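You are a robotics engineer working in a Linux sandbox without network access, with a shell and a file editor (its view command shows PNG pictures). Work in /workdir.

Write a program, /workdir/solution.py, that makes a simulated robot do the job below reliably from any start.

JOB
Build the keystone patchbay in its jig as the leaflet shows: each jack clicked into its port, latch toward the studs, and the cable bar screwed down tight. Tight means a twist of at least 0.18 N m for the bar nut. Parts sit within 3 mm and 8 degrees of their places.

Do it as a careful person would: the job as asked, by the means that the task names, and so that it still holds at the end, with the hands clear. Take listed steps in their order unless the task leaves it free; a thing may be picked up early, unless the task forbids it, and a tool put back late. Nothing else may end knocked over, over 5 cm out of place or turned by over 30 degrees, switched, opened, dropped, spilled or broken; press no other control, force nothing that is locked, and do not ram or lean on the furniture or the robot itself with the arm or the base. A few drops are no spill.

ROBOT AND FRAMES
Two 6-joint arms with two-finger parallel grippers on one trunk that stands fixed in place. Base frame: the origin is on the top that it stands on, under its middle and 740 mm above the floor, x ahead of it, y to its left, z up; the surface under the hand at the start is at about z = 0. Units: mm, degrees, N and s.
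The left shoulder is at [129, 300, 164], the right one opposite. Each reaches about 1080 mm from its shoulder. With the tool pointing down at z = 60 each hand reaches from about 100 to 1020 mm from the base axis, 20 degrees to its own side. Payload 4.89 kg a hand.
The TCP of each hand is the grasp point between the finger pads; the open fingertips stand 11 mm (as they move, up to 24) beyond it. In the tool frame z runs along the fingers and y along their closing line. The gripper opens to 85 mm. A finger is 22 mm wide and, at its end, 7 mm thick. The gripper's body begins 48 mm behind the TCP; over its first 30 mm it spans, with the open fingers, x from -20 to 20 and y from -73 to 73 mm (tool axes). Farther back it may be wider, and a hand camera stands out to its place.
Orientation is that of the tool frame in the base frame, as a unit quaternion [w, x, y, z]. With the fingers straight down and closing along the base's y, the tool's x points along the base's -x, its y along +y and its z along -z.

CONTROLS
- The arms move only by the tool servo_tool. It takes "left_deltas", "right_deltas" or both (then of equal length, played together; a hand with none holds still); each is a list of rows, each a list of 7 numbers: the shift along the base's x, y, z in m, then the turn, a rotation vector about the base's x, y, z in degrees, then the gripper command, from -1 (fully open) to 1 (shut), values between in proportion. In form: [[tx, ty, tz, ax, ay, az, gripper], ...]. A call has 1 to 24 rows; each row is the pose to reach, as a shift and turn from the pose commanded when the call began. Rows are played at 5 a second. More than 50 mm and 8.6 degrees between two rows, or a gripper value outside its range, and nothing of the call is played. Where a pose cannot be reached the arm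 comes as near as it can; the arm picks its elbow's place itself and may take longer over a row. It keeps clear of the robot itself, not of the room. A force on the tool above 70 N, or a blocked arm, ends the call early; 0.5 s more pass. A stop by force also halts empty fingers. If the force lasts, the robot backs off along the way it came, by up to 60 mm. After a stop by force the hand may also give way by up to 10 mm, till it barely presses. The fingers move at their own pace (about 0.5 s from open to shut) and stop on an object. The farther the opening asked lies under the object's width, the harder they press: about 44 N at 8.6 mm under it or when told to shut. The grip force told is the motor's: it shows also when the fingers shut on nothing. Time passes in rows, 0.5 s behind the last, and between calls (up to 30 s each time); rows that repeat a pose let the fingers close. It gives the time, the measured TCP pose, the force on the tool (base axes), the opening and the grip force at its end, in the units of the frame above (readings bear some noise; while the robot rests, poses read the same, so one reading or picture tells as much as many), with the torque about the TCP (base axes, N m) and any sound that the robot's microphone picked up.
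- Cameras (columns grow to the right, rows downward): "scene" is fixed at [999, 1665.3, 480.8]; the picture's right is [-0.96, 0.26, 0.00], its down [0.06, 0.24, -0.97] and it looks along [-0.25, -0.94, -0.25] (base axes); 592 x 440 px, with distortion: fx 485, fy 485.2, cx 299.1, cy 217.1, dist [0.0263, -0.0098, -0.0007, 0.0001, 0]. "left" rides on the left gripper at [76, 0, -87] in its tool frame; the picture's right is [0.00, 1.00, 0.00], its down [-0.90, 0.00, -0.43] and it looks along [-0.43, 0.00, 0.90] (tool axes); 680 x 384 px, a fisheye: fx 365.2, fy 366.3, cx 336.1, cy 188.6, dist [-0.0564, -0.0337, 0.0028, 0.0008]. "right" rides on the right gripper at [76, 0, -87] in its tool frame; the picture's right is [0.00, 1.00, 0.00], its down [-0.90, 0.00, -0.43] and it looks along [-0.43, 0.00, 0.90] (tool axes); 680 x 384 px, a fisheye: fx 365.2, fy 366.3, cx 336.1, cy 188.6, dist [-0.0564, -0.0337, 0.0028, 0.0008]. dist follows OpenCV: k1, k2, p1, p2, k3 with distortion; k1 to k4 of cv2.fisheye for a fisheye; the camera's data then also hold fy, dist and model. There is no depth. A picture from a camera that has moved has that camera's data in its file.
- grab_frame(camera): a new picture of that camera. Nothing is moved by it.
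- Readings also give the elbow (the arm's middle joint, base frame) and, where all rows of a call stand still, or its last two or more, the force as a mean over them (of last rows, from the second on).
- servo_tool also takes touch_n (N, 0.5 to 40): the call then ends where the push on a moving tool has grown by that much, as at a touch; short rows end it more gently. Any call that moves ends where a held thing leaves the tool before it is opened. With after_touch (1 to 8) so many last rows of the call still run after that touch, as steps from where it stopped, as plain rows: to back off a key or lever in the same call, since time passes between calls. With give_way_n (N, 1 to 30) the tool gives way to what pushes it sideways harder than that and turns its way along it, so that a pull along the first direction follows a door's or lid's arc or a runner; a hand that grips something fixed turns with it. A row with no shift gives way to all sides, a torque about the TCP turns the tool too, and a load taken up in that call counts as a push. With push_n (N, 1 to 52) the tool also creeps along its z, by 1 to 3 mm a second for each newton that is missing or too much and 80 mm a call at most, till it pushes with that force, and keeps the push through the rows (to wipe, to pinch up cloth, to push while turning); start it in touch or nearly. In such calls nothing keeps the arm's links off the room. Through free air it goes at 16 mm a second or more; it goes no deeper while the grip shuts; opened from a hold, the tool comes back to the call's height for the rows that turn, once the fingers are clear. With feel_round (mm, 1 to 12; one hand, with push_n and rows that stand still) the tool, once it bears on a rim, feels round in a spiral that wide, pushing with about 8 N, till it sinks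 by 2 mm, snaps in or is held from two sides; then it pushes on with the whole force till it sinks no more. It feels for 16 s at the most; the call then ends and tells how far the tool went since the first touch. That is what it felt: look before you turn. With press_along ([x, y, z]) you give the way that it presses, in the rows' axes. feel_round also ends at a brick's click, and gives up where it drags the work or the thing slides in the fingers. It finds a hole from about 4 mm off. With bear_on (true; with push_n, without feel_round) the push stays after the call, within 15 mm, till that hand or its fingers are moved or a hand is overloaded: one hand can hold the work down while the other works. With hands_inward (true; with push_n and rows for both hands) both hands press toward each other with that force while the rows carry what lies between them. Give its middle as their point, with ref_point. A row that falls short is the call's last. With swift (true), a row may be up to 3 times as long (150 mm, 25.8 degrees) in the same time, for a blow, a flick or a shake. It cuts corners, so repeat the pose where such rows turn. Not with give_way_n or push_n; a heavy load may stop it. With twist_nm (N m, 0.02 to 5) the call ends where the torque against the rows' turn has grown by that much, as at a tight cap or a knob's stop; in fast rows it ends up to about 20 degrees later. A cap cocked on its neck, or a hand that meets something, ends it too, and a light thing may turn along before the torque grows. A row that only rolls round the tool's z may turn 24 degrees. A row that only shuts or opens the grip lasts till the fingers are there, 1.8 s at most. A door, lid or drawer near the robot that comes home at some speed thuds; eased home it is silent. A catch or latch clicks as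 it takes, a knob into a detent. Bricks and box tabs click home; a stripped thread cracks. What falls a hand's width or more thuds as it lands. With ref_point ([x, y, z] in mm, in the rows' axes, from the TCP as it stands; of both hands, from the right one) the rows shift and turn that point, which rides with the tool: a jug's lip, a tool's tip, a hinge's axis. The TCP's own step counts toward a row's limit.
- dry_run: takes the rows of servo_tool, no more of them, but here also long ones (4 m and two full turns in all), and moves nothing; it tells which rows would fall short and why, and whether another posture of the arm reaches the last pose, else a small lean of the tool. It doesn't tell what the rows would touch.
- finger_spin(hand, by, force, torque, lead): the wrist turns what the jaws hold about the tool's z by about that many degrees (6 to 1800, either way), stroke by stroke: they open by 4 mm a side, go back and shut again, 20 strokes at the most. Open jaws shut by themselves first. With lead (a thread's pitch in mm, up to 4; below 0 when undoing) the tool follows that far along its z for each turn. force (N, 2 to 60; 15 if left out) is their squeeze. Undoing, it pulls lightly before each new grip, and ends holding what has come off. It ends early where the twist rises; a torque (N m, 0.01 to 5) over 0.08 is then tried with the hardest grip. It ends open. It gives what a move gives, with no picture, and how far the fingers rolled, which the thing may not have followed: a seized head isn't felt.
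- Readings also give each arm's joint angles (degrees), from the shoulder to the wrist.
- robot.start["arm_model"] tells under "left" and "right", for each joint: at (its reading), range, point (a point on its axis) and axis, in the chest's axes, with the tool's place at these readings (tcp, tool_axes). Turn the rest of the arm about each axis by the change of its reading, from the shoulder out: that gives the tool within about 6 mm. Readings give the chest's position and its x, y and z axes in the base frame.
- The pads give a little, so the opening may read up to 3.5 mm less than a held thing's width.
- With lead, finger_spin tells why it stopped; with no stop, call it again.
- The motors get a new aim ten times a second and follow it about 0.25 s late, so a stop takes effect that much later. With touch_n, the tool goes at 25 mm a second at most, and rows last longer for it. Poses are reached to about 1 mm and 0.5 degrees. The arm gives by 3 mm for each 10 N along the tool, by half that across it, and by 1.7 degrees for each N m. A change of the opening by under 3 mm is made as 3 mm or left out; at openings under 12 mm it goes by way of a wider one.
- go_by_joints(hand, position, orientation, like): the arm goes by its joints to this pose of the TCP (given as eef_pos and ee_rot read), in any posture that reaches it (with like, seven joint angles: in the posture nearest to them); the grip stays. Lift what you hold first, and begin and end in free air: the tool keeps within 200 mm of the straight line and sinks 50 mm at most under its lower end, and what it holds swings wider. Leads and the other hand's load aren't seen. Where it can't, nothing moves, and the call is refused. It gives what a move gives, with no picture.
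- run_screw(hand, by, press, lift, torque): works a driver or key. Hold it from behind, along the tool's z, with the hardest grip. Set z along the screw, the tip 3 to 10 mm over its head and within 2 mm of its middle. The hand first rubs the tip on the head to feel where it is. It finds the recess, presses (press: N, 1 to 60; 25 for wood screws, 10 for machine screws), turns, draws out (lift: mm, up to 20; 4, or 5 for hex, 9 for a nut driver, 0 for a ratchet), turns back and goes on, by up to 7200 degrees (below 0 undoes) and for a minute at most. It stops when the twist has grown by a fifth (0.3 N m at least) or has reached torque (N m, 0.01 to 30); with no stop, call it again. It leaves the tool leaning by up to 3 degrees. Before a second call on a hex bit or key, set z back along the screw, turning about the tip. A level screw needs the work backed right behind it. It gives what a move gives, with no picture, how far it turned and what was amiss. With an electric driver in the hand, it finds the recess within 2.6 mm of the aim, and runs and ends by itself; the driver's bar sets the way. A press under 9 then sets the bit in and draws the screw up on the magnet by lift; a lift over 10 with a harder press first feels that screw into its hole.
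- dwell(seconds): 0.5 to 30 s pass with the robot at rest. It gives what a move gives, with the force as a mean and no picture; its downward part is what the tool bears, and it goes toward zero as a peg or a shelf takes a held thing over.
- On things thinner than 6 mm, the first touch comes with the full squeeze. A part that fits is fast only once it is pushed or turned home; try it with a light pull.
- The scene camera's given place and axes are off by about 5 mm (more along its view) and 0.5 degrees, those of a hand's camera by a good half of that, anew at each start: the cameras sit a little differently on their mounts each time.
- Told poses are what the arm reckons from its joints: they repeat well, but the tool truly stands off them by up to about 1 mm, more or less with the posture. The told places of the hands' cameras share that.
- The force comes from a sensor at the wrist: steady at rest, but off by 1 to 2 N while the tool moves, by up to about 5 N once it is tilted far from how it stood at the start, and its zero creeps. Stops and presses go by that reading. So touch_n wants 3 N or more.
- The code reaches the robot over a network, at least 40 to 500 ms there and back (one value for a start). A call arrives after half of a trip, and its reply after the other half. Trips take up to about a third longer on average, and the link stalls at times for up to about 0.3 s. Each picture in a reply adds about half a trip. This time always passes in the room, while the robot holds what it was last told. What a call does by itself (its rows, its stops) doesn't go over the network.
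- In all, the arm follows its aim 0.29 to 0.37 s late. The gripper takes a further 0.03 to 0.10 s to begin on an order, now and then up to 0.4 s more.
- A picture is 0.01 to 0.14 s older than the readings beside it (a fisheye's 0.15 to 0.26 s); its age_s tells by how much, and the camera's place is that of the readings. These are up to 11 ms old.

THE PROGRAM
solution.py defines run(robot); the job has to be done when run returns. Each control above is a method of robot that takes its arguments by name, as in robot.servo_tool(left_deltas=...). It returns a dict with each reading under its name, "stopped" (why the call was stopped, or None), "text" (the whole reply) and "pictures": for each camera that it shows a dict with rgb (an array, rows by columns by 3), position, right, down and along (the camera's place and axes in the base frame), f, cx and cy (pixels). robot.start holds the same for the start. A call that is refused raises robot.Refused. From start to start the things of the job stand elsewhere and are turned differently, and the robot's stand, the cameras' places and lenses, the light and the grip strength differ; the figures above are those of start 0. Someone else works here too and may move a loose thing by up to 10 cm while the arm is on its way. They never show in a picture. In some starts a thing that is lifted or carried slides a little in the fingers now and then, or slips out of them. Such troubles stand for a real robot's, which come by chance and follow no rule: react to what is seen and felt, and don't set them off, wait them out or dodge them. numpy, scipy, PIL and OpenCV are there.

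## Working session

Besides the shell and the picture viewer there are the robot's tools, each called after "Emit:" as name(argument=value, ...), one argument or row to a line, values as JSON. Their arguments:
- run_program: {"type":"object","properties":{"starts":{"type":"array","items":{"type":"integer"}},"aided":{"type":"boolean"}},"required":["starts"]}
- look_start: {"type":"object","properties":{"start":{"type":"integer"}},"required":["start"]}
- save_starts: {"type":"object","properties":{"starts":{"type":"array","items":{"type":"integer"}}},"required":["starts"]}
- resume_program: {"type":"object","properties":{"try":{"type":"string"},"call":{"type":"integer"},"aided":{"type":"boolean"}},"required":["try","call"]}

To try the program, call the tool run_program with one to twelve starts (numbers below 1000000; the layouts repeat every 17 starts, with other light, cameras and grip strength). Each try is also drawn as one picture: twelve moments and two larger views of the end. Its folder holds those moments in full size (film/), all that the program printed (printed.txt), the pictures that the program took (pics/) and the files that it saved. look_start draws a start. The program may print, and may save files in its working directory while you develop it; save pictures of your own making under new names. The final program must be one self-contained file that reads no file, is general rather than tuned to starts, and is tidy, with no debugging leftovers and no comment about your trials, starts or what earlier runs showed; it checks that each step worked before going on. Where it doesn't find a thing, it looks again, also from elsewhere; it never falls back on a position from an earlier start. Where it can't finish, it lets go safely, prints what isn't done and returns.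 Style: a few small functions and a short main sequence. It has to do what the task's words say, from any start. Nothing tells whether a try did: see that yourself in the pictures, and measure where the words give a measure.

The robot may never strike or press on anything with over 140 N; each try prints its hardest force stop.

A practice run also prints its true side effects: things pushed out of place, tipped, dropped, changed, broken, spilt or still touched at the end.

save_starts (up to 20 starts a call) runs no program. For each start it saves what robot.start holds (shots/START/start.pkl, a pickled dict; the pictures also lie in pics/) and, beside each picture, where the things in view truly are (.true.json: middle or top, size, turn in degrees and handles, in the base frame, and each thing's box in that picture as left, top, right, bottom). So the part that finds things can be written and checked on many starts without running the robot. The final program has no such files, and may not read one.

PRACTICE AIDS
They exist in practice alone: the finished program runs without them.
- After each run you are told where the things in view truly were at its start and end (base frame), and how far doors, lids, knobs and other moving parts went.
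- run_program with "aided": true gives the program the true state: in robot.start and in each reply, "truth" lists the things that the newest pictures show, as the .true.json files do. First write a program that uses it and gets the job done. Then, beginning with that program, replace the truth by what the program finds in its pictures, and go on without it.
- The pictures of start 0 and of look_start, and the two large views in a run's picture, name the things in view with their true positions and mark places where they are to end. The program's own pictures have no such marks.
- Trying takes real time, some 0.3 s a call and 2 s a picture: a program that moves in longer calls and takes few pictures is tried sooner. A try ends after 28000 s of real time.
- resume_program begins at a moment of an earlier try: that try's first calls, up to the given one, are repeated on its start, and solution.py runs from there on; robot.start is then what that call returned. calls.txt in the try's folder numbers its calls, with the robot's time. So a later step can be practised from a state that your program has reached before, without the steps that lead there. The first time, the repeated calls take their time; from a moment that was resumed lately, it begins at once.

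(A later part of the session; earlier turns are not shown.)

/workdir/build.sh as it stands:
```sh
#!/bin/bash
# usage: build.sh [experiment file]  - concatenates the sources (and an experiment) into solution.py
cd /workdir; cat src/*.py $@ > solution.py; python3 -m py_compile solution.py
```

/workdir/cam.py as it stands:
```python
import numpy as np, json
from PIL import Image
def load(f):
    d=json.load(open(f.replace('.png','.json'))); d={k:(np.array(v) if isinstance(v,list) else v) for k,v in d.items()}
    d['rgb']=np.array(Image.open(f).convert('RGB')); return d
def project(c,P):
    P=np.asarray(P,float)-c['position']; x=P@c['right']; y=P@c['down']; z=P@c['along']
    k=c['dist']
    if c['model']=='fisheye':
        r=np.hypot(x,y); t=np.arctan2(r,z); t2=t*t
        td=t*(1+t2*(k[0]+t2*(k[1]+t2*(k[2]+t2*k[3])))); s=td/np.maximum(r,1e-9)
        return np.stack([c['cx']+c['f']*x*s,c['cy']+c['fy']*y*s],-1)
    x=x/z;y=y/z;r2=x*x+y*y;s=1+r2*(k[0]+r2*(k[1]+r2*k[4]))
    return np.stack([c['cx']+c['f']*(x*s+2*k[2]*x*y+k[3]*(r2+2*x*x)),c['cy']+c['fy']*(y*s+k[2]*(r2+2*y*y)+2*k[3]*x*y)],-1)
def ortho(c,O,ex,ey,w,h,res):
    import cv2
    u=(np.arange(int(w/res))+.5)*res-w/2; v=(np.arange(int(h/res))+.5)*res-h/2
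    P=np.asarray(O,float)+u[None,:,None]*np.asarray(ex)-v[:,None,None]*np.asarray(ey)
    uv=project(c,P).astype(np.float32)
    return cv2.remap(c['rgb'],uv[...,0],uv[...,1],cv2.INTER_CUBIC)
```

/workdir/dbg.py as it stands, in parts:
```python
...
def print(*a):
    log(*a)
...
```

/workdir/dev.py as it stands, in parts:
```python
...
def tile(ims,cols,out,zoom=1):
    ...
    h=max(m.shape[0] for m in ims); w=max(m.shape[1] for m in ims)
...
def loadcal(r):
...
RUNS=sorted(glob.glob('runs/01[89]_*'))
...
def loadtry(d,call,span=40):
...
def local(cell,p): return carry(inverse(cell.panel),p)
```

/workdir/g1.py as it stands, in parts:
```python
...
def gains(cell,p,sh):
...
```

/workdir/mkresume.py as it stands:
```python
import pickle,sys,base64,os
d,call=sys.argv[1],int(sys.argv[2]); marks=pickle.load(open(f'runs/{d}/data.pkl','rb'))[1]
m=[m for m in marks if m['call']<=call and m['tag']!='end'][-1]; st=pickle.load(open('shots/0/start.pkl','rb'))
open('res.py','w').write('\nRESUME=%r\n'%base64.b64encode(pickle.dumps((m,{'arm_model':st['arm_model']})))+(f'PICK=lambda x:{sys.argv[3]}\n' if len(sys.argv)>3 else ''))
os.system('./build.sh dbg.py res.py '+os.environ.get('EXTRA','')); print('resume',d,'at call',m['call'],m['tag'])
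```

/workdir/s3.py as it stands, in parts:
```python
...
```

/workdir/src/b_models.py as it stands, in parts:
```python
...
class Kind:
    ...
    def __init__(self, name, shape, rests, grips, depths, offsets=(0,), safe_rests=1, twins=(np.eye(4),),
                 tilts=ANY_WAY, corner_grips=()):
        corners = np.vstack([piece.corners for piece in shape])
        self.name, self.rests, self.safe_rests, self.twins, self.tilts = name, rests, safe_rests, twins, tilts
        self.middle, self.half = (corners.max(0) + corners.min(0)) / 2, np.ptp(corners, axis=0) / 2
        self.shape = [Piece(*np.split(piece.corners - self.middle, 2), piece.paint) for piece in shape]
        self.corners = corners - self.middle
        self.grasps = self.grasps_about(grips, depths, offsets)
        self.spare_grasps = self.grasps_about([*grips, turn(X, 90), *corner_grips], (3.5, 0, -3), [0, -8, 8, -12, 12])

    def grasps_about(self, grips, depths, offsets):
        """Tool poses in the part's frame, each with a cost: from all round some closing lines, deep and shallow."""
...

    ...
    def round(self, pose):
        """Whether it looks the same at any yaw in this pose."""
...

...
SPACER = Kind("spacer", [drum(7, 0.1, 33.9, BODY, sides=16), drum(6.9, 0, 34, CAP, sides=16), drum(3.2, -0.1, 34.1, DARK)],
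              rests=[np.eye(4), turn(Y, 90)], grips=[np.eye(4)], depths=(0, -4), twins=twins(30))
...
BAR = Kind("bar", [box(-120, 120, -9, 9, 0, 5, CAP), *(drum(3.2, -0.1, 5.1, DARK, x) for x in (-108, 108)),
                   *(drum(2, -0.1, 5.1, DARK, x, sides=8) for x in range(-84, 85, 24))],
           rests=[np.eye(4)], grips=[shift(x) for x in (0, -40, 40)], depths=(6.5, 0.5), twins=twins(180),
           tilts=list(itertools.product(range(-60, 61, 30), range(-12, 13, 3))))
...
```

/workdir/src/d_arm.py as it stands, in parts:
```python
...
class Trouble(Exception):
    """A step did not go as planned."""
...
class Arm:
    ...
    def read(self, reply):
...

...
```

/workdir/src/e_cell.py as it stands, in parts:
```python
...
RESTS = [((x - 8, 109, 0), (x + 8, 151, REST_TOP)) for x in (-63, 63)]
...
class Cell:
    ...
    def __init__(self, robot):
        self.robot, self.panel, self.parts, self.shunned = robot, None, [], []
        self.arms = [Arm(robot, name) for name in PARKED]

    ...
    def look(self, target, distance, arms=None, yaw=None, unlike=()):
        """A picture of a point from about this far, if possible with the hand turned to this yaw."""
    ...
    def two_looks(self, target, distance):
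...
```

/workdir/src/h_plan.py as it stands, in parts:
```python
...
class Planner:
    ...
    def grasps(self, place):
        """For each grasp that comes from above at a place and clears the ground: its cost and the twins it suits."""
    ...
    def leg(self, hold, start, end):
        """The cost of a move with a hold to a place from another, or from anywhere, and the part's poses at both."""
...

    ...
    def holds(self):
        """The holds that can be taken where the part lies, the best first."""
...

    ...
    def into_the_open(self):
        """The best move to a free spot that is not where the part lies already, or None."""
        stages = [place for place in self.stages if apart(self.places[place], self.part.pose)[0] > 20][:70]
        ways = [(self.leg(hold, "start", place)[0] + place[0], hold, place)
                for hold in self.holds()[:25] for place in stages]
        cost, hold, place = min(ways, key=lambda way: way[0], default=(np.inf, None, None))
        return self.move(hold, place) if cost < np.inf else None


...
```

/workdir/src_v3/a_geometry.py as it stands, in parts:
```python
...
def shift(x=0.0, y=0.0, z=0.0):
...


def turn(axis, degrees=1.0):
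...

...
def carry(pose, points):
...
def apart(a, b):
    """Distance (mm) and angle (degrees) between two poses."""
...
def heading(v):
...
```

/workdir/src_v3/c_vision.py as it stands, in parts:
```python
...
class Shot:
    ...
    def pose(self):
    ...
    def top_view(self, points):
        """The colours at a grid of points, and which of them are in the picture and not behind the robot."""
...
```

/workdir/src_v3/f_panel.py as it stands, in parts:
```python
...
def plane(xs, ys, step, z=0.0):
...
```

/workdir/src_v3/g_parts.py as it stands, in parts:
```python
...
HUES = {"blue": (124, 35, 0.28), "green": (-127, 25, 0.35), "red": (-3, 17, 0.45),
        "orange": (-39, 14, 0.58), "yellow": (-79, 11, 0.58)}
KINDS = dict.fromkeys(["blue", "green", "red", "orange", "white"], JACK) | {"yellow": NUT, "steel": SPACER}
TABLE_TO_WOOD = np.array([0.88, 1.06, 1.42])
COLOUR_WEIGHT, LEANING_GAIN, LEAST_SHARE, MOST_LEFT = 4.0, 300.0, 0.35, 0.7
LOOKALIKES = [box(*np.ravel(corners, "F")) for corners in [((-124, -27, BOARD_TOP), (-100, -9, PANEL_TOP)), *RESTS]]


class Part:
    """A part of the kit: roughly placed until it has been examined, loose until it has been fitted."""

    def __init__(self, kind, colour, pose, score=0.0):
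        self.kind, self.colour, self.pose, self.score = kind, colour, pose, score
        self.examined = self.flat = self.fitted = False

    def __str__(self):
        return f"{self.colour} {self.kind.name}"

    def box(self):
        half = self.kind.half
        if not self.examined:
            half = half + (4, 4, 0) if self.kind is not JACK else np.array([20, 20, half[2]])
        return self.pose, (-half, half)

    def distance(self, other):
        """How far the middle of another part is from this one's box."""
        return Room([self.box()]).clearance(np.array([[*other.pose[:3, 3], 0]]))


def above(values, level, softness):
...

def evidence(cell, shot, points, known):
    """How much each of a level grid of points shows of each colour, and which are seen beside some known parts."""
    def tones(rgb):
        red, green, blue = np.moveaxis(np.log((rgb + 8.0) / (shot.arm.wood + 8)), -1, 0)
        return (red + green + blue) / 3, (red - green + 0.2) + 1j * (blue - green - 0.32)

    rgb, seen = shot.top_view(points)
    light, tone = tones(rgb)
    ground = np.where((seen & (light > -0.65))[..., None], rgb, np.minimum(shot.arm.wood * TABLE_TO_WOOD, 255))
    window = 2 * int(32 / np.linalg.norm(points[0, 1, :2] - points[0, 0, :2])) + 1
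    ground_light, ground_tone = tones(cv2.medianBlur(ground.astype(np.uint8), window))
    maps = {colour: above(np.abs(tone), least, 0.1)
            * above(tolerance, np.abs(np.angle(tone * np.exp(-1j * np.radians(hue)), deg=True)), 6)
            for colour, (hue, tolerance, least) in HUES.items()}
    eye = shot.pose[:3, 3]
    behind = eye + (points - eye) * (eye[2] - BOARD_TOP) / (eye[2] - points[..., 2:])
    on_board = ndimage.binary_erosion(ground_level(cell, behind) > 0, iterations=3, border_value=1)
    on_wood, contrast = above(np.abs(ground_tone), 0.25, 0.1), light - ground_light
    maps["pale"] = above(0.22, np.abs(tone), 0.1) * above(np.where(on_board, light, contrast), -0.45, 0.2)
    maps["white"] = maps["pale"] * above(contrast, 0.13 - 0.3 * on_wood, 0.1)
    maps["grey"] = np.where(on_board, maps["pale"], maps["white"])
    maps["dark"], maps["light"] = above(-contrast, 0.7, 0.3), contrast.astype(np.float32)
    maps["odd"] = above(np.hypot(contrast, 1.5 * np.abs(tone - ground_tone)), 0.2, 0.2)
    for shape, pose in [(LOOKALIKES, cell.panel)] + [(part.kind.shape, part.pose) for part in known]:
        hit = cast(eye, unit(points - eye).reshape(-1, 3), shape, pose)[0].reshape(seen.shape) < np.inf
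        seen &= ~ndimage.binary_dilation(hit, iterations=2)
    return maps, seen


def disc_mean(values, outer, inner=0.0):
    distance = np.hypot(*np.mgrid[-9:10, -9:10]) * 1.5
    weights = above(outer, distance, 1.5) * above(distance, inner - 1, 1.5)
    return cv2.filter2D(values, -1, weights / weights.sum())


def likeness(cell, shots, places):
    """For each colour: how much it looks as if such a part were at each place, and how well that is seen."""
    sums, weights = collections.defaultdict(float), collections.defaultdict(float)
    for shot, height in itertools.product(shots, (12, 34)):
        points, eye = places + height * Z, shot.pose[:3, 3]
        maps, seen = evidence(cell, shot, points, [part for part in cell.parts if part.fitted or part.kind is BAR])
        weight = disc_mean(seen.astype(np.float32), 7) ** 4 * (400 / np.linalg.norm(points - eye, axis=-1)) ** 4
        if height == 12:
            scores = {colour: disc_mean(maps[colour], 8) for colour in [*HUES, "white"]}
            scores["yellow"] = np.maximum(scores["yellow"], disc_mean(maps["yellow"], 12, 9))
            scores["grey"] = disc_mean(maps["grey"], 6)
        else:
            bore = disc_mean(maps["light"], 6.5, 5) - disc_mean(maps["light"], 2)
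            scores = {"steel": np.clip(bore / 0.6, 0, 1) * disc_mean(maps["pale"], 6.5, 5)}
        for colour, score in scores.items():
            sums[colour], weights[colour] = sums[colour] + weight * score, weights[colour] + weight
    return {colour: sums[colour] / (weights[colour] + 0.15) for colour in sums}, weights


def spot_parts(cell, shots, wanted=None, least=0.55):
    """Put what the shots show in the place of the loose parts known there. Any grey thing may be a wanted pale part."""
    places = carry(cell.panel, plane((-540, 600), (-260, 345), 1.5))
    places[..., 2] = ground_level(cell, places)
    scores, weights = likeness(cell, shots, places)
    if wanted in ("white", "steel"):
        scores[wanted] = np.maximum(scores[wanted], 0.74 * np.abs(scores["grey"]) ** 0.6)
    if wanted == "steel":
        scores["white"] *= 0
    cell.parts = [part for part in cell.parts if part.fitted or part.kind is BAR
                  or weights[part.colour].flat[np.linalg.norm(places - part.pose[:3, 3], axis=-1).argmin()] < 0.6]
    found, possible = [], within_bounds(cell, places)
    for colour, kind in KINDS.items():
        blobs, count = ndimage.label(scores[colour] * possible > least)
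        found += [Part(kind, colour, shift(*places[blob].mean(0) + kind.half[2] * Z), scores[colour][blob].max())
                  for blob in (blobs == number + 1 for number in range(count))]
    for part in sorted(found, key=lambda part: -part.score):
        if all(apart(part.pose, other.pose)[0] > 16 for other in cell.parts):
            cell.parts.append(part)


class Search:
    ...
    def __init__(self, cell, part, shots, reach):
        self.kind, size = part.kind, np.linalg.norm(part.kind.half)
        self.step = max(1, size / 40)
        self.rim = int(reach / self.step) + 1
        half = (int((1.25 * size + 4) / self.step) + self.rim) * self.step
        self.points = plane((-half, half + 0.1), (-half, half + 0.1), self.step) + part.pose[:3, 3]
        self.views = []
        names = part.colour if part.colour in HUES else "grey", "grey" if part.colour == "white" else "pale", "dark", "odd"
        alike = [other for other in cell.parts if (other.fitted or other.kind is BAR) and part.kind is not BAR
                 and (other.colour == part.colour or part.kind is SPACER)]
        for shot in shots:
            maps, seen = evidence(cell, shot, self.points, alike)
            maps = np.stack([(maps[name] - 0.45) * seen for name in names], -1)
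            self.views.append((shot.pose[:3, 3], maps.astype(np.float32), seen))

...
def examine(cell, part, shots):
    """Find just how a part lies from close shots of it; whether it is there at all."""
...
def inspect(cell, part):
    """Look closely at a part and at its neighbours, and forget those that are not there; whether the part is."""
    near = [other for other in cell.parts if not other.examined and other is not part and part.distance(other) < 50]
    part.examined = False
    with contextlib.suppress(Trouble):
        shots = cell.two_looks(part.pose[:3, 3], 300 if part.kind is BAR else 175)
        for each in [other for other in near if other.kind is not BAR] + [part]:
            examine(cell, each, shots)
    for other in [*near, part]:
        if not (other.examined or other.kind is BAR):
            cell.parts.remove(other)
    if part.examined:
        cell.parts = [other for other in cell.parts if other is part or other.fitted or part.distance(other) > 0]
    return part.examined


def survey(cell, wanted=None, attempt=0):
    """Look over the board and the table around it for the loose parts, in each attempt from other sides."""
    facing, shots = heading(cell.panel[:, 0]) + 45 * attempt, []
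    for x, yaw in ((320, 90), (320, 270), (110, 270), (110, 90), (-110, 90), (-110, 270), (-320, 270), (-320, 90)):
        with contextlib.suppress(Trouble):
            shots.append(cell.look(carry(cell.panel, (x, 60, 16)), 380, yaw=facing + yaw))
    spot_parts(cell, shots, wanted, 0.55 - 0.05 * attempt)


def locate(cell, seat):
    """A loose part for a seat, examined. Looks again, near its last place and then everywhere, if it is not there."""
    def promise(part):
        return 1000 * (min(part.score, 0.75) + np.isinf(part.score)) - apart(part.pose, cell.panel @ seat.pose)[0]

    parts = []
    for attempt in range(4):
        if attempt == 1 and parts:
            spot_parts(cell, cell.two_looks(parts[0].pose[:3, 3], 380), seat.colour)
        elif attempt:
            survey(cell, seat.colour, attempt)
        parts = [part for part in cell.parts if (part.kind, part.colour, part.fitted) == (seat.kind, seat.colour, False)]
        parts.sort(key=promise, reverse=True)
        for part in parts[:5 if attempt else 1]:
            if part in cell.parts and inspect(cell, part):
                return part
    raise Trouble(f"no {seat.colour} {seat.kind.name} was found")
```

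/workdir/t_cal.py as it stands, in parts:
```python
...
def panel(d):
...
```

View /workdir/v/a.png

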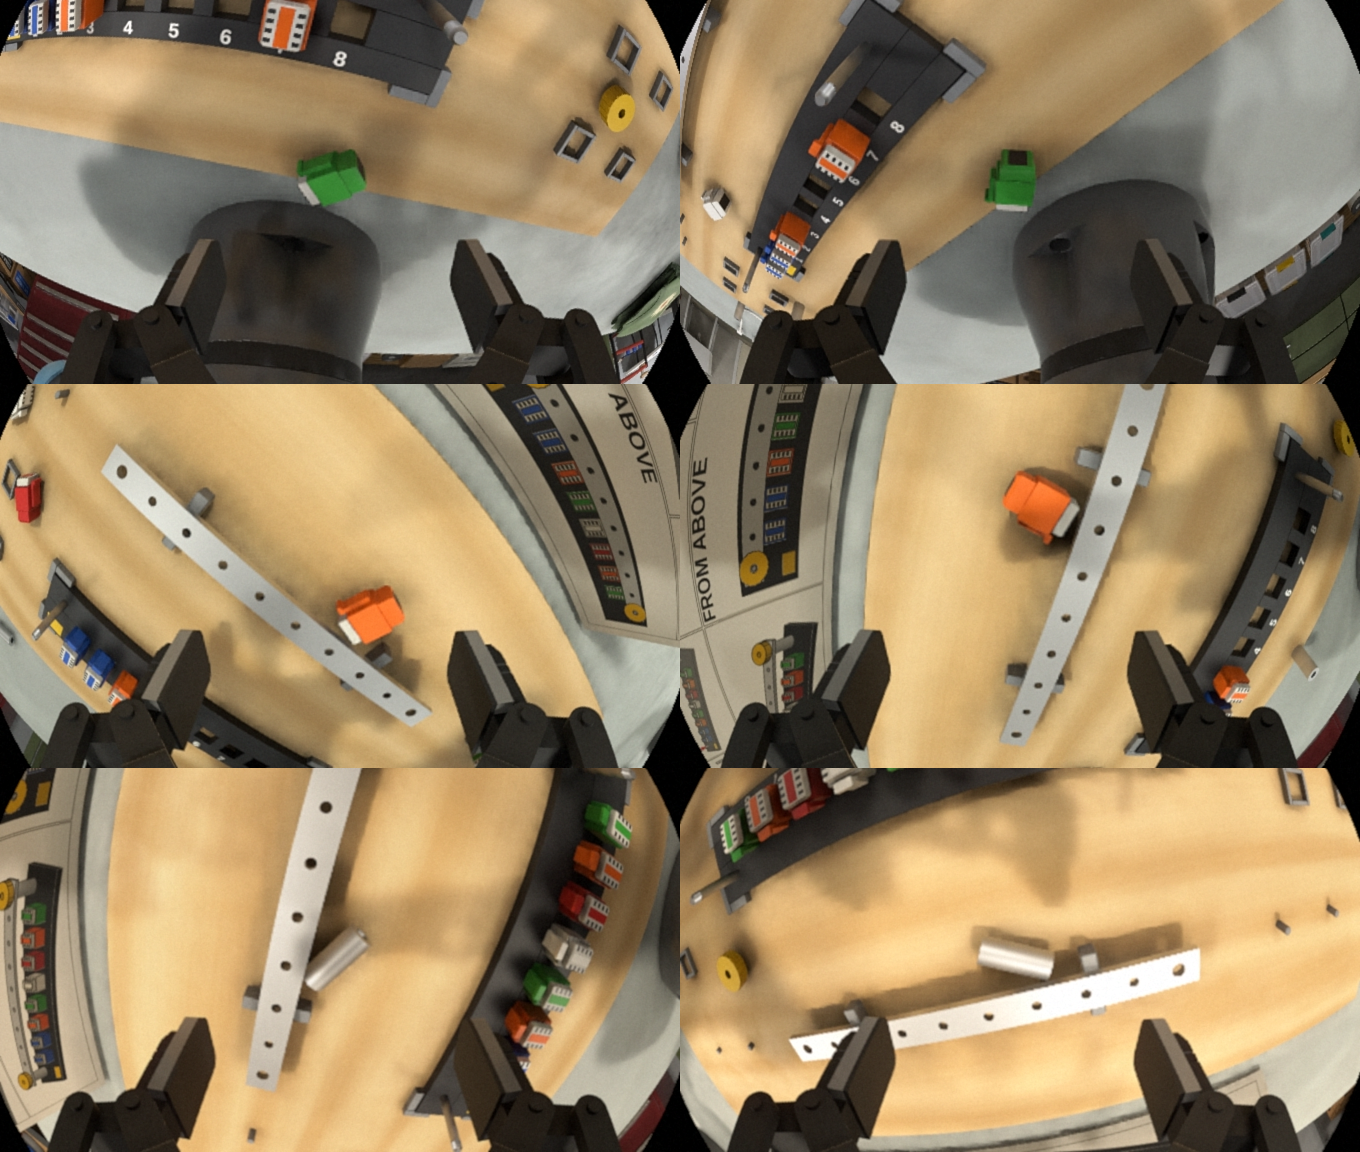

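```bash
cd /workdir; python3 - <<'E'
def sub(f,a,b,n=1):
    s=open(f).read(); assert s.count(a)==n,(f,a,s.count(a)); open(f,'w').write(s.replace(a,b))
sub('src/b_models.py','''        self.spare_grasps = self.grasps_about([*grips, turn(X, 90), *corner_grips], (3.5, 0, -3), [0, -8, 8, -12, 12])
''','''        self.spare_grasps = self.grasps_about([*grips, turn(X, 90)], (3.5, 0, -3), (0, -7, 7, -12, 12))
        self.spare_grasps += [(grasp, cost + 15) for grasp, cost in self.grasps_about(corner_grips, (3.5, 0), [0])]
''')
sub('src/h_plan.py','''        ways = [(self.leg(hold, "start", place)[0] + place[0], hold, place)
                for hold in self.holds()[:25] for place in stages]''','''        holds = [hold for hold in self.holds() if stages and hold[1] in self.grasps(stages[0])][:25]
        ways = [(self.leg(hold, "start", place)[0] + place[0], hold, place) for hold in holds for place in stages]''')
E
OMP_NUM_THREADS=1 python3 s3.py "'runs/030_start25',609,'orange',(37,159),'port 7'" "'runs/030_start27',996,'steel',(-30,108),'stud 1'" | cut -c1-230
cat > s4.py <<'E'
from dev import *
ims=[]
for d,call in (('runs/030_start25',1110),('runs/030_start25',1189),('runs/030_start25',1084),('runs/030_start25',1129),('runs/030_start25',1222)):
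    cell,S=loadtry(d,call,span=8)
    for k in [k for k in sorted(S) if k<=call][-2:]:
        s=S[k]; pts=plane((332-70,332+70),(608-70,608+70),1,10); maps,seen=evidence(cell,s,pts,[])
        ims+=[s.top_view(pts)[0]]+[maps[n]*255*seen for n in ('pale','grey','odd','dark')]+[128+maps['light']*128]
tile(ims,12,'v/a.png')
E
OMP_NUM_THREADS=1 python3 s4.py
```

```text
runs/030_start24 True [ 96.61 -83.19  16.1 ] True [-0.77 -0.64 -0.  ]
   False green jack False 4 ('right', array([45. , 72. , 16.1]), array([-0., -1., -0.]), array([ 18.59,   0.  , -15.69]), np.float64(-0.71), array([-9.94,  3.2 ])) 20
   False green jack True 36 ('left', array([ -0. , -66. ,  16.1]), array([-0.  , -0.77, -0.64]), array([19.44,  7.22, -8.6 ]), np.float64(-0.87), array([3.24, 8.2 ])) 2
   False white bar True 1820 ('right', array([90.  , 72.  , 10.61]), array([-0., -1.,  0.]), array([  0.  ,   0.  , -24.09]), np.float64(-1.0), array([75.26, 19.1 ])) 6
 bar False [  0.  130.   22.6] False
   True green jack False 4 ('right', array([45. , 72. , 16.1]), array([-0., -1., -0.]), array([ 18.59,   0.  , -15.69]), np.float64(-0.71), array([-9.94,  3.2 ])) 20
   True green jack True 36 ('left', array([ -0. , -66. ,  16.1]), array([-0.  , -0.77, -0.64]), array([19.44,  7.22, -8.6 ]), np.float64(-0.87), array([3.24, 8.2 ])) 2
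   True white bar True 1820 ('right', array([90.  , 72.  , 10.61]), array([-0., -1.,  0.]), array([  0.  ,   0.  , -24.09]), np.float64(-1.0), array([75.26, 19.1 ])) 5
runs/030_start25 True [ 37.23 159.51  16.15] True [-0.25 -0.97 -0.  ]
   False orange jack False 0 None 0
   False orange jack True 8 ('left', array([45. , 72. , 16.1]), array([0., 1., 0.]), array([ 19.88,   0.  , -14.85]), np.float64(-0.97), array([61.47,  1.93])) 2
   False white bar True 1556 ('left', array([45.  , 72.  , 10.64]), array([-0., -1.,  0.]), array([  0.  ,   0.  , -24.09]), np.float64(-1.0), array([75.23, 10.1 ])) 6
 bar True [  0.88 129.63  21.17] False
   True orange jack False 0 None 0
   True orange jack True 8 ('left', array([45. , 72. , 16.1]), array([0., 1., 0.]), array([ 19.88,   0.  , -14.85]), np.float64(-0.97), array([61.47,  1.93])) 2
   True white bar True 1460 ('left', array([45.  , 72.  , 10.62]), array([0., 1., 0.]), array([  0.  ,   0.  , -24.09]), np.float64(-1.0), array([75.21,  9.07])) 6
runs/030_start27 True [-30.37 108.91  15.07] True [-0.83  0.55 -0.  ]
   False steel spacer False 0 None 0
   False steel spacer True 0 None 8
   False white bar True 1796 ('right', array([-90.  ,  72.  ,  10.68]), array([ 0., -1.,  0.]), array([-0.  ,  0.  , 24.09]), np.float64(-1.0), array([75.26,  6.4 ])) 7
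 bar True [  0.34 130.92  21.69] False
   True steel spacer False 0 None 0
   True steel spacer True 64 ('right', array([-90.01,  72.  ,  15.07]), array([0., 1., 0.]), array([-27.18,   0.  ,   7.  ]), np.float64(-0.87), array([50.53,  2.38])) 17
   True white bar True 1744 ('right', array([-90.  ,  72.  ,  10.94]), array([0., 1., 0.]), array([  0.  ,   0.  , -24.09]), np.float64(-1.0), array([73.92,  6.82])) 7
```

View /workdir/v/a.png

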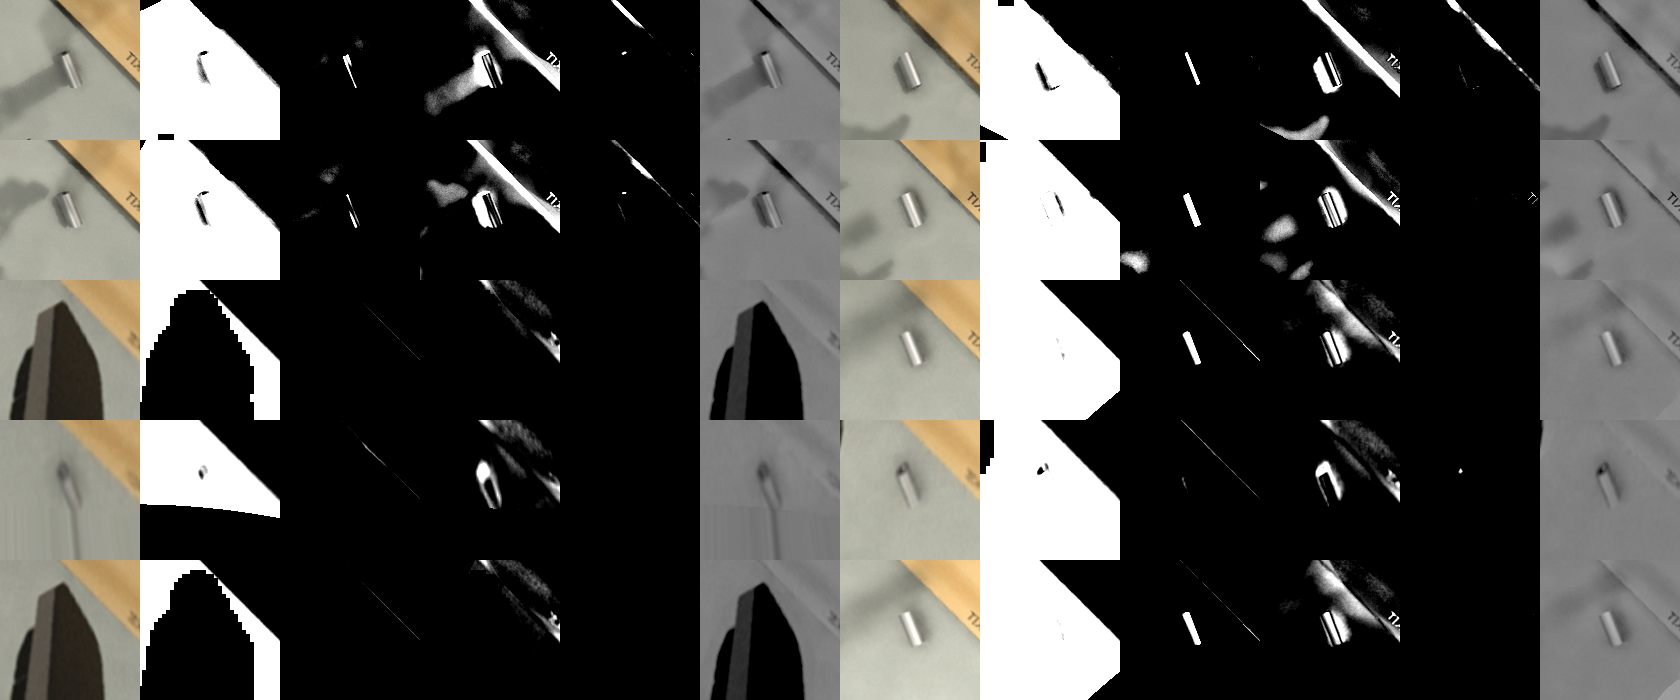

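```bash
cd /workdir; python3 - <<'E'
def sub(f,a,b,n=1):
    s=open(f).read(); assert s.count(a)==n,(f,a,s.count(a)); open(f,'w').write(s.replace(a,b))
f='src/g_parts.py'
sub(f,'''        return (red + green + blue) / 3, (red - green + 0.2) + 1j * (blue - green - 0.32)

''','''        return (red + green + blue) / 3, (red - green + 0.2) + 1j * (blue - green - 0.32)

    def window(radius):
        return 2 * int(radius / np.linalg.norm(points[0, 1, :2] - points[0, 0, :2])) + 1

    def disc(radius):
        return cv2.getStructuringElement(cv2.MORPH_ELLIPSE, (window(radius),) * 2)

''')
sub(f,'''    window = 2 * int(32 / np.linalg.norm(points[0, 1, :2] - points[0, 0, :2])) + 1
    ground_light, ground_tone = tones(cv2.medianBlur(ground.astype(np.uint8), window))''','''    ground_light, ground_tone = tones(cv2.medianBlur(ground.astype(np.uint8), window(32)))''')
sub(f,'''    maps["grey"] = np.where(on_board, maps["pale"], maps["white"])
''','''    ridge = cv2.morphologyEx(cv2.blur(np.maximum(contrast, -0.6), (3, 3)), cv2.MORPH_TOPHAT, disc(8))
    gleam = cv2.dilate(above(ridge, 0.24, 0.1) * maps["pale"], disc(3.5)) * above(0.25, np.abs(tone), 0.1)
    maps["plastic"], maps["metal"] = (np.where(on_board, maps["pale"], on_table) for on_table in (maps["white"], gleam))
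''')
sub(f,'''            scores["grey"] = disc_mean(maps["grey"], 6)
''','''            scores |= {name: disc_mean(maps[name], 6) for name in GREYS.values()}
''')
sub(f,'''    if wanted in ("white", "steel"):
        scores[wanted] = np.maximum(scores[wanted], 0.74 * np.abs(scores["grey"]) ** 0.6)''','''    if wanted in GREYS:
        scores[wanted] = np.maximum(scores[wanted], 0.74 * np.abs(scores[GREYS[wanted]]) ** 0.6)''')
sub(f,'''names = part.colour if part.colour in HUES else "grey", "grey" if part.colour == "white" else "pale", "dark", "odd"''','''names = GREYS.get(part.colour, part.colour), "plastic" if part.colour == "white" else "pale", "dark", "odd"''')
sub(f,'''TABLE_TO_WOOD =''','''GREYS = {"white": "plastic", "steel": "metal"}
TABLE_TO_WOOD =''')
sub(f,'plane((-540, 600), (-260, 345), 1.5)','plane((-540, 640), (-340, 480), 1.5)')
E
sed -i "s/('pale','grey','odd','dark')/('pale','metal','odd','dark')/" s4.py
cat >> s4.py <<'E'
for call in (1110,1189):
    cell,S=loadtry('runs/030_start25',call); sh=[S[k] for k in sorted(S) if k<=call][-2:]
    p=Part(SPACER,'steel',shift(325,615,17)); print(examine(cell,p,sh),p.pose[:3,3],p.flat,p.pose[:3,2])
    import g1; print(g1.gains(cell,p,sh))
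for call in (1051,1091,1138,1229):
    cell,S=loadtry('runs/030_start25',call); sh=[S[k] for k in sorted(S) if k<=call][-8:]; t0=time.time()
    spot_parts(cell,sh,'steel',0.5); print(round(time.time()-t0,1),[(p.colour,*local(cell,p.pose[:3,3])[:2].round().astype(int).tolist(),round(float(p.score),2)) for p in cell.parts if not p.fitted])
E
OMP_NUM_THREADS=1 python3 s4.py
```

```text
True [331.67 607.8    7.07] True [0.37 0.93 0.  ]
[0.7  0.33 0.35 0.66]
True [331.63 607.37   7.07] True [0.32 0.95 0.  ]
[0.68 0.43 0.5  0.8 ]
10.2 [('white', 0, 130, 0.0), ('yellow', 164, -39, 0.97), ('yellow', 279, 111, 0.96), ('orange', 39, 160, 0.86), ('steel', -184, -136, 0.59), ('steel', -127, -23, 0.58), ('steel', 126, -28, 0.58), ('steel', -511, -18, 0.57), ('steel', 124, 27, 0.57), ('steel', 570, 54, 0.55), ('steel', -516, 21, 0.52), ('steel', 627, -97, 0.52), ('steel', -129, 29, 0.51)]
9.3 [('white', 0, 130, 0.0), ('yellow', 279, 112, 0.97), ('yellow', 164, -39, 0.97), ('orange', 39, 160, 0.97), ('steel', -188, -135, 0.66), ('steel', -124, -25, 0.61), ('steel', 122, -28, 0.57), ('steel', -429, -23, 0.57), ('steel', -514, -20, 0.56), ('steel', -471, -22, 0.56), ('steel', -126, 31, 0.56), ('steel', 123, 30, 0.55)]
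10.4 [('white', 0, 130, 0.0), ('yellow', 165, -39, 0.97), ('yellow', 279, 112, 0.97), ('orange', 40, 160, 0.84), ('steel', -184, -133, 0.63), ('steel', 126, -25, 0.59), ('steel', 127, 26, 0.57), ('steel', -513, -19, 0.56), ('steel', -124, 30, 0.54), ('steel', -431, -24, 0.51)]
10.3 [('white', 0, 130, 0.0), ('steel', -499, -21, 0.43), ('steel', 505, 164, 0.4), ('yellow', 279, 112, 0.97), ('yellow', 164, -39, 0.97), ('orange', 39, 160, 0.97), ('steel', -188, -136, 0.67), ('steel', -124, -25, 0.61), ('steel', 123, -28, 0.57), ('steel', -474, -22, 0.57), ('steel', -515, -19, 0.56), ('steel', -127, 29, 0.56), ('steel', -430, -23, 0.55), ('steel', 124, 29, 0.54), ('steel', -518, 19, 0.52)]
```

View /workdir/v/a.png

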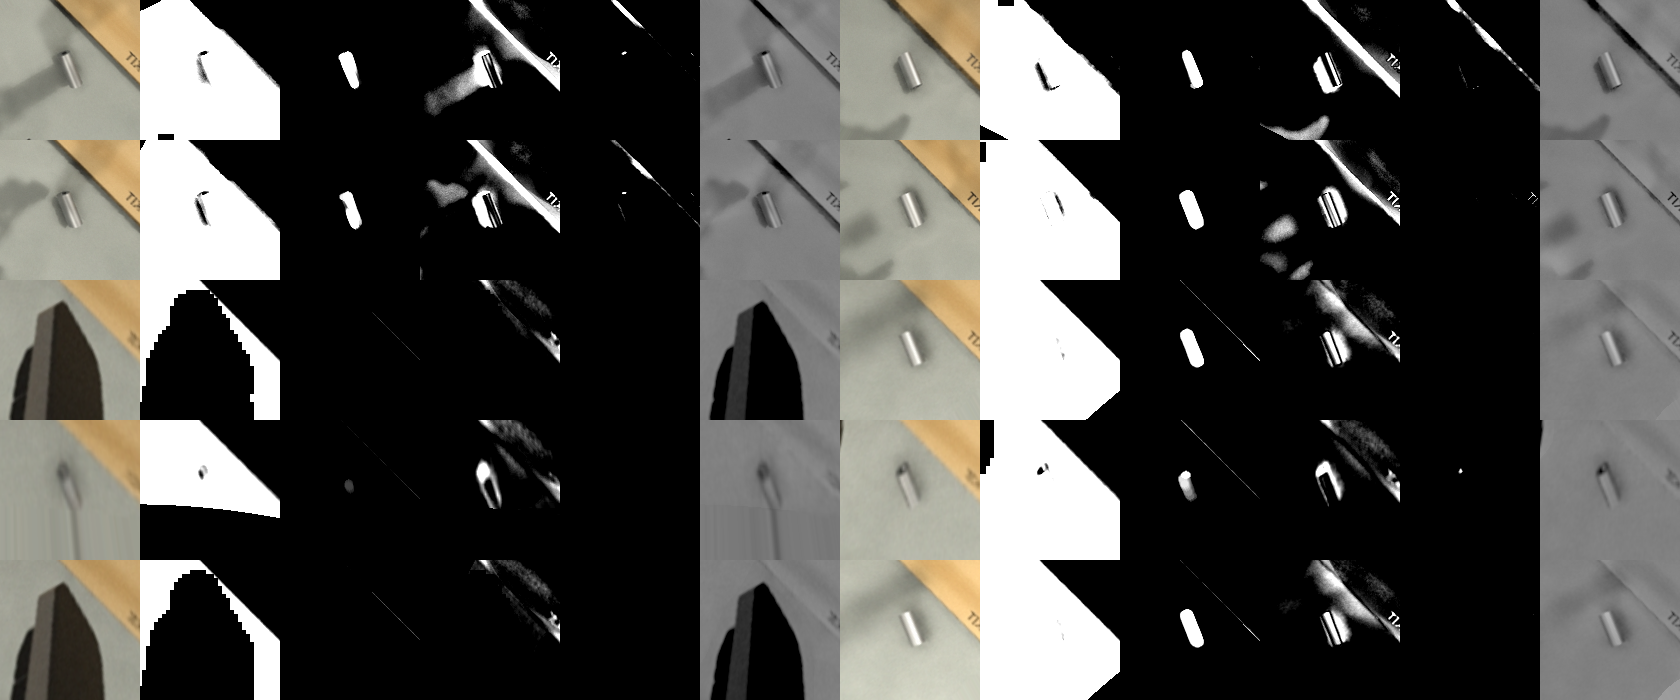

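```bash
cd /workdir; python3 - <<'E'
def sub(f,a,b,n=1):
    s=open(f).read(); assert s.count(a)==n,(f,a,s.count(a)); open(f,'w').write(s.replace(a,b))
f='src/g_parts.py'
s=open(f).read()
a=s.index('def evidence('); b=s.index('def disc_mean')
s=s[:a]+'''def gleams(contrast, pale, step):
    """Where a short bright streak runs between darker flanks, as along a steel tube; step is the grid's in mm."""
    def disc(radius):
        return cv2.getStructuringElement(cv2.MORPH_ELLIPSE, (2 * int(radius / step) + 1,) * 2)

    ridge = cv2.morphologyEx(cv2.blur(np.maximum(contrast, -0.6), (3, 3)), cv2.MORPH_TOPHAT, disc(8))
    streaks = cv2.dilate(above(ridge, 0.24, 0.1) * pale, disc(3.5))
    _, labels, boxes, _ = cv2.connectedComponentsWithStats((streaks > 0.3).astype(np.uint8))
    return streaks * (np.hypot(*boxes.T[2:4]) * step < 65)[labels]


'''+s[a:b]+s[b:]
open(f,'w').write(s)
sub(f,'''    def window(radius):
        return 2 * int(radius / np.linalg.norm(points[0, 1, :2] - points[0, 0, :2])) + 1

    def disc(radius):
        return cv2.getStructuringElement(cv2.MORPH_ELLIPSE, (window(radius),) * 2)

    rgb, seen = shot.top_view(points)
    light, tone = tones(rgb)
''','''    rgb, seen = shot.top_view(points)
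    light, tone = tones(rgb)
    step = np.linalg.norm(points[0, 1, :2] - points[0, 0, :2])
''')
sub(f,'window(32)','2 * int(32 / step) + 1')
sub(f,'''    ridge = cv2.morphologyEx(cv2.blur(np.maximum(contrast, -0.6), (3, 3)), cv2.MORPH_TOPHAT, disc(8))
    gleam = cv2.dilate(above(ridge, 0.24, 0.1) * maps["pale"], disc(3.5)) * above(0.25, np.abs(tone), 0.1)
''','''    gleam = gleams(contrast, maps["pale"] * ~on_board, step) * above(0.25, np.abs(tone), 0.1)
''')
sub(f,'''            cell.parts.remove(other)
    if part.examined:''','''            cell.parts.remove(other)
            cell.phantoms.append(other)
    if part.examined:''')
s=open(f).read()
a=s.index('def survey(')
s=s[:a]+'''def survey(cell, wanted=None, attempt=0):
    """Look over the board and the table around it for the loose parts, in each attempt from other sides."""
    facing, shots = heading(cell.panel[:, 0]) + 45 * attempt, []
    stops = [(x, 60, yaw) for x in (320, 110, -110, -320) for yaw in (90, 270)[::1 if abs(x + 105) > 214 else -1]]
    for x, y, yaw in stops + [(-400, 330, 0), (-250, -200, 0), (400, -150, 0), (450, 330, 0)] * (attempt > 2):
        with contextlib.suppress(Trouble):
            shots.append(cell.look(carry(cell.panel, (x, y, 16)), 380, yaw=facing + yaw))
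    spot_parts(cell, shots, wanted, 0.55 - 0.05 * attempt)


def doubts(cell, part):
    """How often a hand has failed near a part, or a close look has found no such part there."""
    return (sum(apart(tool, part.pose)[0] < 35 for _, tool in cell.shunned)
            + sum(other.colour == part.colour and apart(other.pose, part.pose)[0] < 20 for other in cell.phantoms))


def locate(cell, seat):
    """A loose part for a seat, examined. Looks again, near its last place and then everywhere, if it is not there."""
    def promise(part):
        likeness = min(part.score, 0.75) + np.isinf(part.score) * (doubts(cell, part) < 5) - 0.15 * doubts(cell, part)
        return 1000 * likeness - apart(part.pose, cell.panel @ seat.pose)[0] / 2

    parts = []
    for attempt in range(4):
        if attempt == 1 and parts:
            spot_parts(cell, cell.two_looks(parts[0].pose[:3, 3], 380), seat.colour)
        elif attempt:
            survey(cell, seat.colour, attempt)
        parts = [part for part in cell.parts if (part.kind, part.colour, part.fitted) == (seat.kind, seat.colour, False)]
        parts = sorted((part for part in parts if attempt or doubts(cell, part) < 5), key=promise, reverse=True)
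        for part in parts[:6 if attempt else 1]:
            if part in cell.parts and inspect(cell, part):
                return part
    raise Trouble(f"no {seat.colour} {seat.kind.name} was found")
'''
s=s.replace('''    stops = [(x, 60, yaw) for x in (320, 110, -110, -320) for yaw in (90, 270)[::1 if abs(x + 105) > 214 else -1]]
    for x, y, yaw in stops + [(-400, 330, 0), (-250, -200, 0), (400, -150, 0), (450, 330, 0)] * (attempt > 2):
''','''    for x, y, yaw in OVER_THE_BOARD + AROUND_THE_BOARD * (attempt > 2):
''')
s=s.replace('''

class Part:''','''
OVER_THE_BOARD = [(x, 60, yaw) for x, first in ((320, 90), (110, 270), (-110, 90), (-320, 270))
                  for yaw in (first, 360 - first)]
AROUND_THE_BOARD = [(-400, 330, 0), (-250, -200, 0), (400, -150, 0), (450, 330, 0)]


class Part:''',1).replace('*RESTS]]\n\nOVER','*RESTS]]\nOVER')
s=s.replace('likeness = min(part.score','trust = min(part.score').replace('1000 * likeness -','1000 * trust -')
open(f,'w').write(s)
sub('src/e_cell.py','''self.robot, self.panel, self.parts, self.shunned = robot, None, [], []''','''self.robot, self.panel, self.parts, self.shunned, self.phantoms = robot, None, [], [], []''')
E
sed -n 1,22p src/g_parts.py; OMP_NUM_THREADS=1 python3 s4.py; cat t5.py t5s.py; python3 -c "
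from dev import *
cell,P,T,S=loadcal(RUNS[0]); print(list(S)); print(T[0])"
```

```text
# ---------------------------------------------------------------- finding the parts

# Hue, its tolerance and the least saturation of each colour, in a picture balanced by the board's wood.
HUES = {"blue": (124, 35, 0.28), "green": (-127, 25, 0.35), "red": (-3, 17, 0.45),
        "orange": (-39, 14, 0.58), "yellow": (-79, 11, 0.58)}
KINDS = dict.fromkeys(["blue", "green", "red", "orange", "white"], JACK) | {"yellow": NUT, "steel": SPACER}
GREYS = {"white": "plastic", "steel": "metal"}
TABLE_TO_WOOD = np.array([0.88, 1.06, 1.42])
COLOUR_WEIGHT, LEANING_GAIN, LEAST_SHARE, MOST_LEFT = 4.0, 300.0, 0.35, 0.7
LOOKALIKES = [box(*np.ravel(corners, "F")) for corners in [((-124, -27, BOARD_TOP), (-100, -9, PANEL_TOP)), *RESTS]]
OVER_THE_BOARD = [(x, 60, yaw) for x, first in ((320, 90), (110, 270), (-110, 90), (-320, 270))
                  for yaw in (first, 360 - first)]
AROUND_THE_BOARD = [(-400, 330, 0), (-250, -200, 0), (400, -150, 0), (450, 330, 0)]


class Part:
    """A part of the kit: roughly placed until it has been examined, loose until it has been fitted."""

    def __init__(self, kind, colour, pose, score=0.0):
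        self.kind, self.colour, self.pose, self.score = kind, colour, pose, score
True [331.67 607.8    7.07] True [0.37 0.93 0.  ]
[0.7  0.33 0.35 0.64]
True [331.8  607.31   7.07] True [ 0.33  0.95 -0.  ]
[0.68 0.42 0.5  0.78]
9.4 [('white', 0, 130, 0.0), ('yellow', 164, -39, 0.97), ('yellow', 279, 111, 0.96), ('orange', 39, 160, 0.86), ('steel', -184, -136, 0.59), ('steel', -127, -23, 0.58), ('steel', 126, -28, 0.58), ('steel', 124, 27, 0.57), ('steel', 570, 54, 0.54), ('steel', 627, -97, 0.52), ('steel', -516, 21, 0.52), ('steel', -129, 29, 0.51)]
8.6 [('white', 0, 130, 0.0), ('yellow', 279, 112, 0.97), ('yellow', 164, -39, 0.97), ('orange', 39, 160, 0.97), ('steel', -189, -135, 0.66), ('steel', -124, -25, 0.61), ('steel', 122, -28, 0.57), ('steel', -126, 31, 0.56), ('steel', 123, 30, 0.55)]
8.4 [('white', 0, 130, 0.0), ('yellow', 165, -39, 0.97), ('yellow', 279, 112, 0.97), ('orange', 40, 160, 0.84), ('steel', 126, -25, 0.59), ('steel', 127, 26, 0.57), ('steel', -124, 30, 0.54), ('steel', -197, -138, 0.51)]
8.3 [('white', 0, 130, 0.0), ('steel', -499, -21, 0.43), ('steel', 505, 164, 0.4), ('yellow', 279, 112, 0.97), ('yellow', 164, -39, 0.97), ('orange', 39, 160, 0.97), ('steel', -188, -136, 0.67), ('steel', -124, -25, 0.61), ('steel', 123, -28, 0.57), ('steel', -127, 29, 0.56), ('steel', 124, 29, 0.54), ('steel', -518, 19, 0.51)]
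from dev import *
import sys
LAB=pickle.load(open('lab.pkl','rb')); res={}
k=int(sys.argv[1])
for r in RUNS[k::2]:
    cell,P,T,S=loadcal(r)
    for i,t in enumerate(T):
        col,pose=LAB[r][i]; p=Part(KINDS[col],col,pose); t0=time.time(); sh=[S[f'p{i}_{k}'] for k in (0,1)]
        ok=examine(cell,p,sh)
        if not p.examined: print(r[-2:],i,col,'not there'); continue
        tilt=np.degrees(np.arccos(p.pose[2,2])); e=p.pose[:3,3]-t['centre']
        base=np.degrees(np.arccos(min(1,unit(sh[0].pose[:3,3]-p.pose[:3,3])@unit(sh[1].pose[:3,3]-p.pose[:3,3]))))
        res[r,i]=(col,p.pose,ok,p.score,[0,0,0,np.zeros(6)],base,p.flat,tilt,t,e,time.time()-t0)
pickle.dump(res,open(f'res{k}.pkl','wb'))
from dev import *
R={**pickle.load(open('res0.pkl','rb')),**pickle.load(open('res1.pkl','rb'))}
for n in ('jack','spacer','nut'):
    V=[v for v in R.values() if n in v[8]['name']]; F=[v for v in V if v[6]]
    print(n,len(V),'flat',len(F),'score',np.percentile([v[3] for v in V],[0,10,50]),'time',np.mean([v[10] for v in V]).round(1),'gain',np.percentile([v[4][0]-v[4][2] for v in F],[0,50,90,100]),'err sd',np.std([v[9] for v in F],0),np.abs([v[9] for v in F]).max(0))
for (r,i),(col,pose,ok,score,dbg,base,flat,tilt,t,e,tt) in sorted(R.items()):
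    tt=t['tilt']; odd=min(abs(tilt-tt),abs(180-tilt-tt))
    if not ok or not flat or odd>3 or np.abs(e).max()>2.2: print(r[-2:],i,col,ok,round(score,2),'flat',flat,'tilt',round(tilt),tt,'e',e.round(1),'base',round(base),'gain',round(dbg[0]-dbg[1]),round(dbg[0]-dbg[2]),dbg[3].round(1))
['o0', 'cl0', 'cl1', 'cl2', 'cl3', 's-320_0', 's-320_1', 's-110_0', 's-110_1', 'cr0', 'cr1', 'cr2', 'cr3', 's110_0', 's110_1', 's320_0', 's320_1', 'p0_0', 'p0_1', 'p1_0', 'p1_1', 'p2_0', 'p2_1', 'p3_0', 'p3_1', 'p4_0', 'p4_1', 'p5_0', 'p5_1', 'p6_0', 'p6_1', 'p7_0', 'p7_1', 'p8_0', 'p8_1', 'p9_0', 'p9_1', 'p10_0', 'p10_1', 'p11_0', 'p11_1']
{'name': 'bar nut', 'centre': [61.0, 75.0, 8.0], 'size': [26.0, 26.0, 15.0], 'yaw': -117.0, 'tilt': 0, 'foot_top_z': [0.0, 15.0]}
```

```bash
cd /workdir; cat > t_spot.py <<'E'
from dev import *
import sys
LAB=pickle.load(open('lab.pkl','rb'))
for r in RUNS[int(sys.argv[1])::2]:
    cell,P,T,S=loadcal(r); cell.parts=[Part(BAR,'white',cell.panel@shift(0,130,22.5))]
    spot_parts(cell,[S[k] for k in S if k[0]=='s']); miss=[]; used=set()
    for t,(col,_) in zip(T,LAB[r]):
        c=[p for p in cell.parts if p.colour==col and np.linalg.norm(p.pose[:2,3]-t['centre'][:2])<15]
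        used|=set(c)
        if not c: miss.append((col,local(cell,t['centre']).round()))
    print(r[-2:],'miss',miss,'extra',[(p.colour,*local(cell,p.pose[:3,3])[:2].round().astype(int).tolist(),round(float(p.score),2)) for p in cell.parts[1:] if p not in used],'least',round(float(min(p.score for p in used)),2),flush=True)
E
cp res0.pkl res0_old.pkl; cp res1.pkl res1_old.pkl; export OMP_NUM_THREADS=1; ( (python3 t_spot.py 0; python3 t5.py 0) > t50.txt 2>&1 & (python3 t_spot.py 1; python3 t5.py 1) > t51.txt 2>&1; wait); cat t50.txt t51.txt; python3 t5s.py
```

```text
Traceback (most recent call last):
  File "/workdir/t_spot.py", line 7, in <module>
    for t,(col,_) in zip(T,LAB[r]):
          ^^^^^^^
TypeError: cannot unpack non-iterable int object
Traceback (most recent call last):
  File "/workdir/t_spot.py", line 7, in <module>
    for t,(col,_) in zip(T,LAB[r]):
          ^^^^^^^
TypeError: cannot unpack non-iterable int object
19 3 yellow not there
27 0 blue not there
jack 110 flat 106 score [0. 0. 0.] time 4.8 gain [0. 0. 0. 0.] err sd [0.54 0.62 0.18] [1.34 1.76 1.9 ]
spacer 28 flat 28 score [0. 0. 0.] time 1.1 gain [0. 0. 0. 0.] err sd [0.58 0.56 0.  ] [1.63 1.57 0.1 ]
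nut 25 flat 25 score [0. 0. 0.] time 2.1 gain [0. 0. 0. 0.] err sd [0.43 0.51 0.2 ] [1.23 1.61 1.4 ]
17 10 red True 0.0 flat False tilt 111 109 e [-0.1 -0.3 -0.1] base 43 gain 0 0 [0. 0. 0. 0. 0. 0.]
21 11 red True 0.0 flat False tilt 109 107 e [-0.9 -0.7  0.2] base 44 gain 0 0 [0. 0. 0. 0. 0. 0.]
19 0 green True 0.0 flat False tilt 109 108 e [-0.1  1.  -0.4] base 36 gain 0 0 [0. 0. 0. 0. 0. 0.]
28 11 blue True 0.0 flat False tilt 102 100 e [-0.7 -1.4 -2. ] base 45 gain 0 0 [0. 0. 0. 0. 0. 0.]
```

```bash
cd /workdir; sed -i 's/for t,(col,_) in zip(T,LAB\[r\]):/for t,(col,_) in zip(T,(LAB[r][i] for i in range(len(T)))):/' t_spot.py; export OMP_NUM_THREADS=1; (python3 t_spot.py 0 > t50.txt 2>&1 & python3 t_spot.py 1 > t51.txt 2>&1; wait); cat t50.txt t51.txt; git status 2>/dev/null | head -1; diff -rq src src_v3
```

```text
17 miss [] extra [] least 0.76
18 miss [] extra [('blue', 389, 13, 0.95)] least 0.75
20 miss [] extra [('yellow', 391, -33, 0.96)] least 0.83
23 miss [] extra [] least 0.8
25 miss [] extra [] least 0.85
28 miss [] extra [] least 0.85
30 miss [] extra [] least 0.76
21 miss [] extra [] least 0.84
19 miss [] extra [] least 0.92
22 miss [] extra [] least 0.93
24 miss [] extra [] least 0.79
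27 miss [] extra [('yellow', 299, -95, 0.96)] least 0.67
29 miss [] extra [] least 0.78
31 miss [] extra [] least 0.8
Files src/b_models.py and src_v3/b_models.py differ
Files src/d_arm.py and src_v3/d_arm.py differ
Files src/e_cell.py and src_v3/e_cell.py differ
Files src/g_parts.py and src_v3/g_parts.py differ
Files src/h_plan.py and src_v3/h_plan.py differ
Files src/i_skills.py and src_v3/i_skills.py differ
Files src/j_job.py and src_v3/j_job.py differ
```

```bash
cd /workdir; python3 mkresume.py 030_start24 540 "x[:2]"
```

```text
resume 030_start24 at call 536 the green jack in port 4
```

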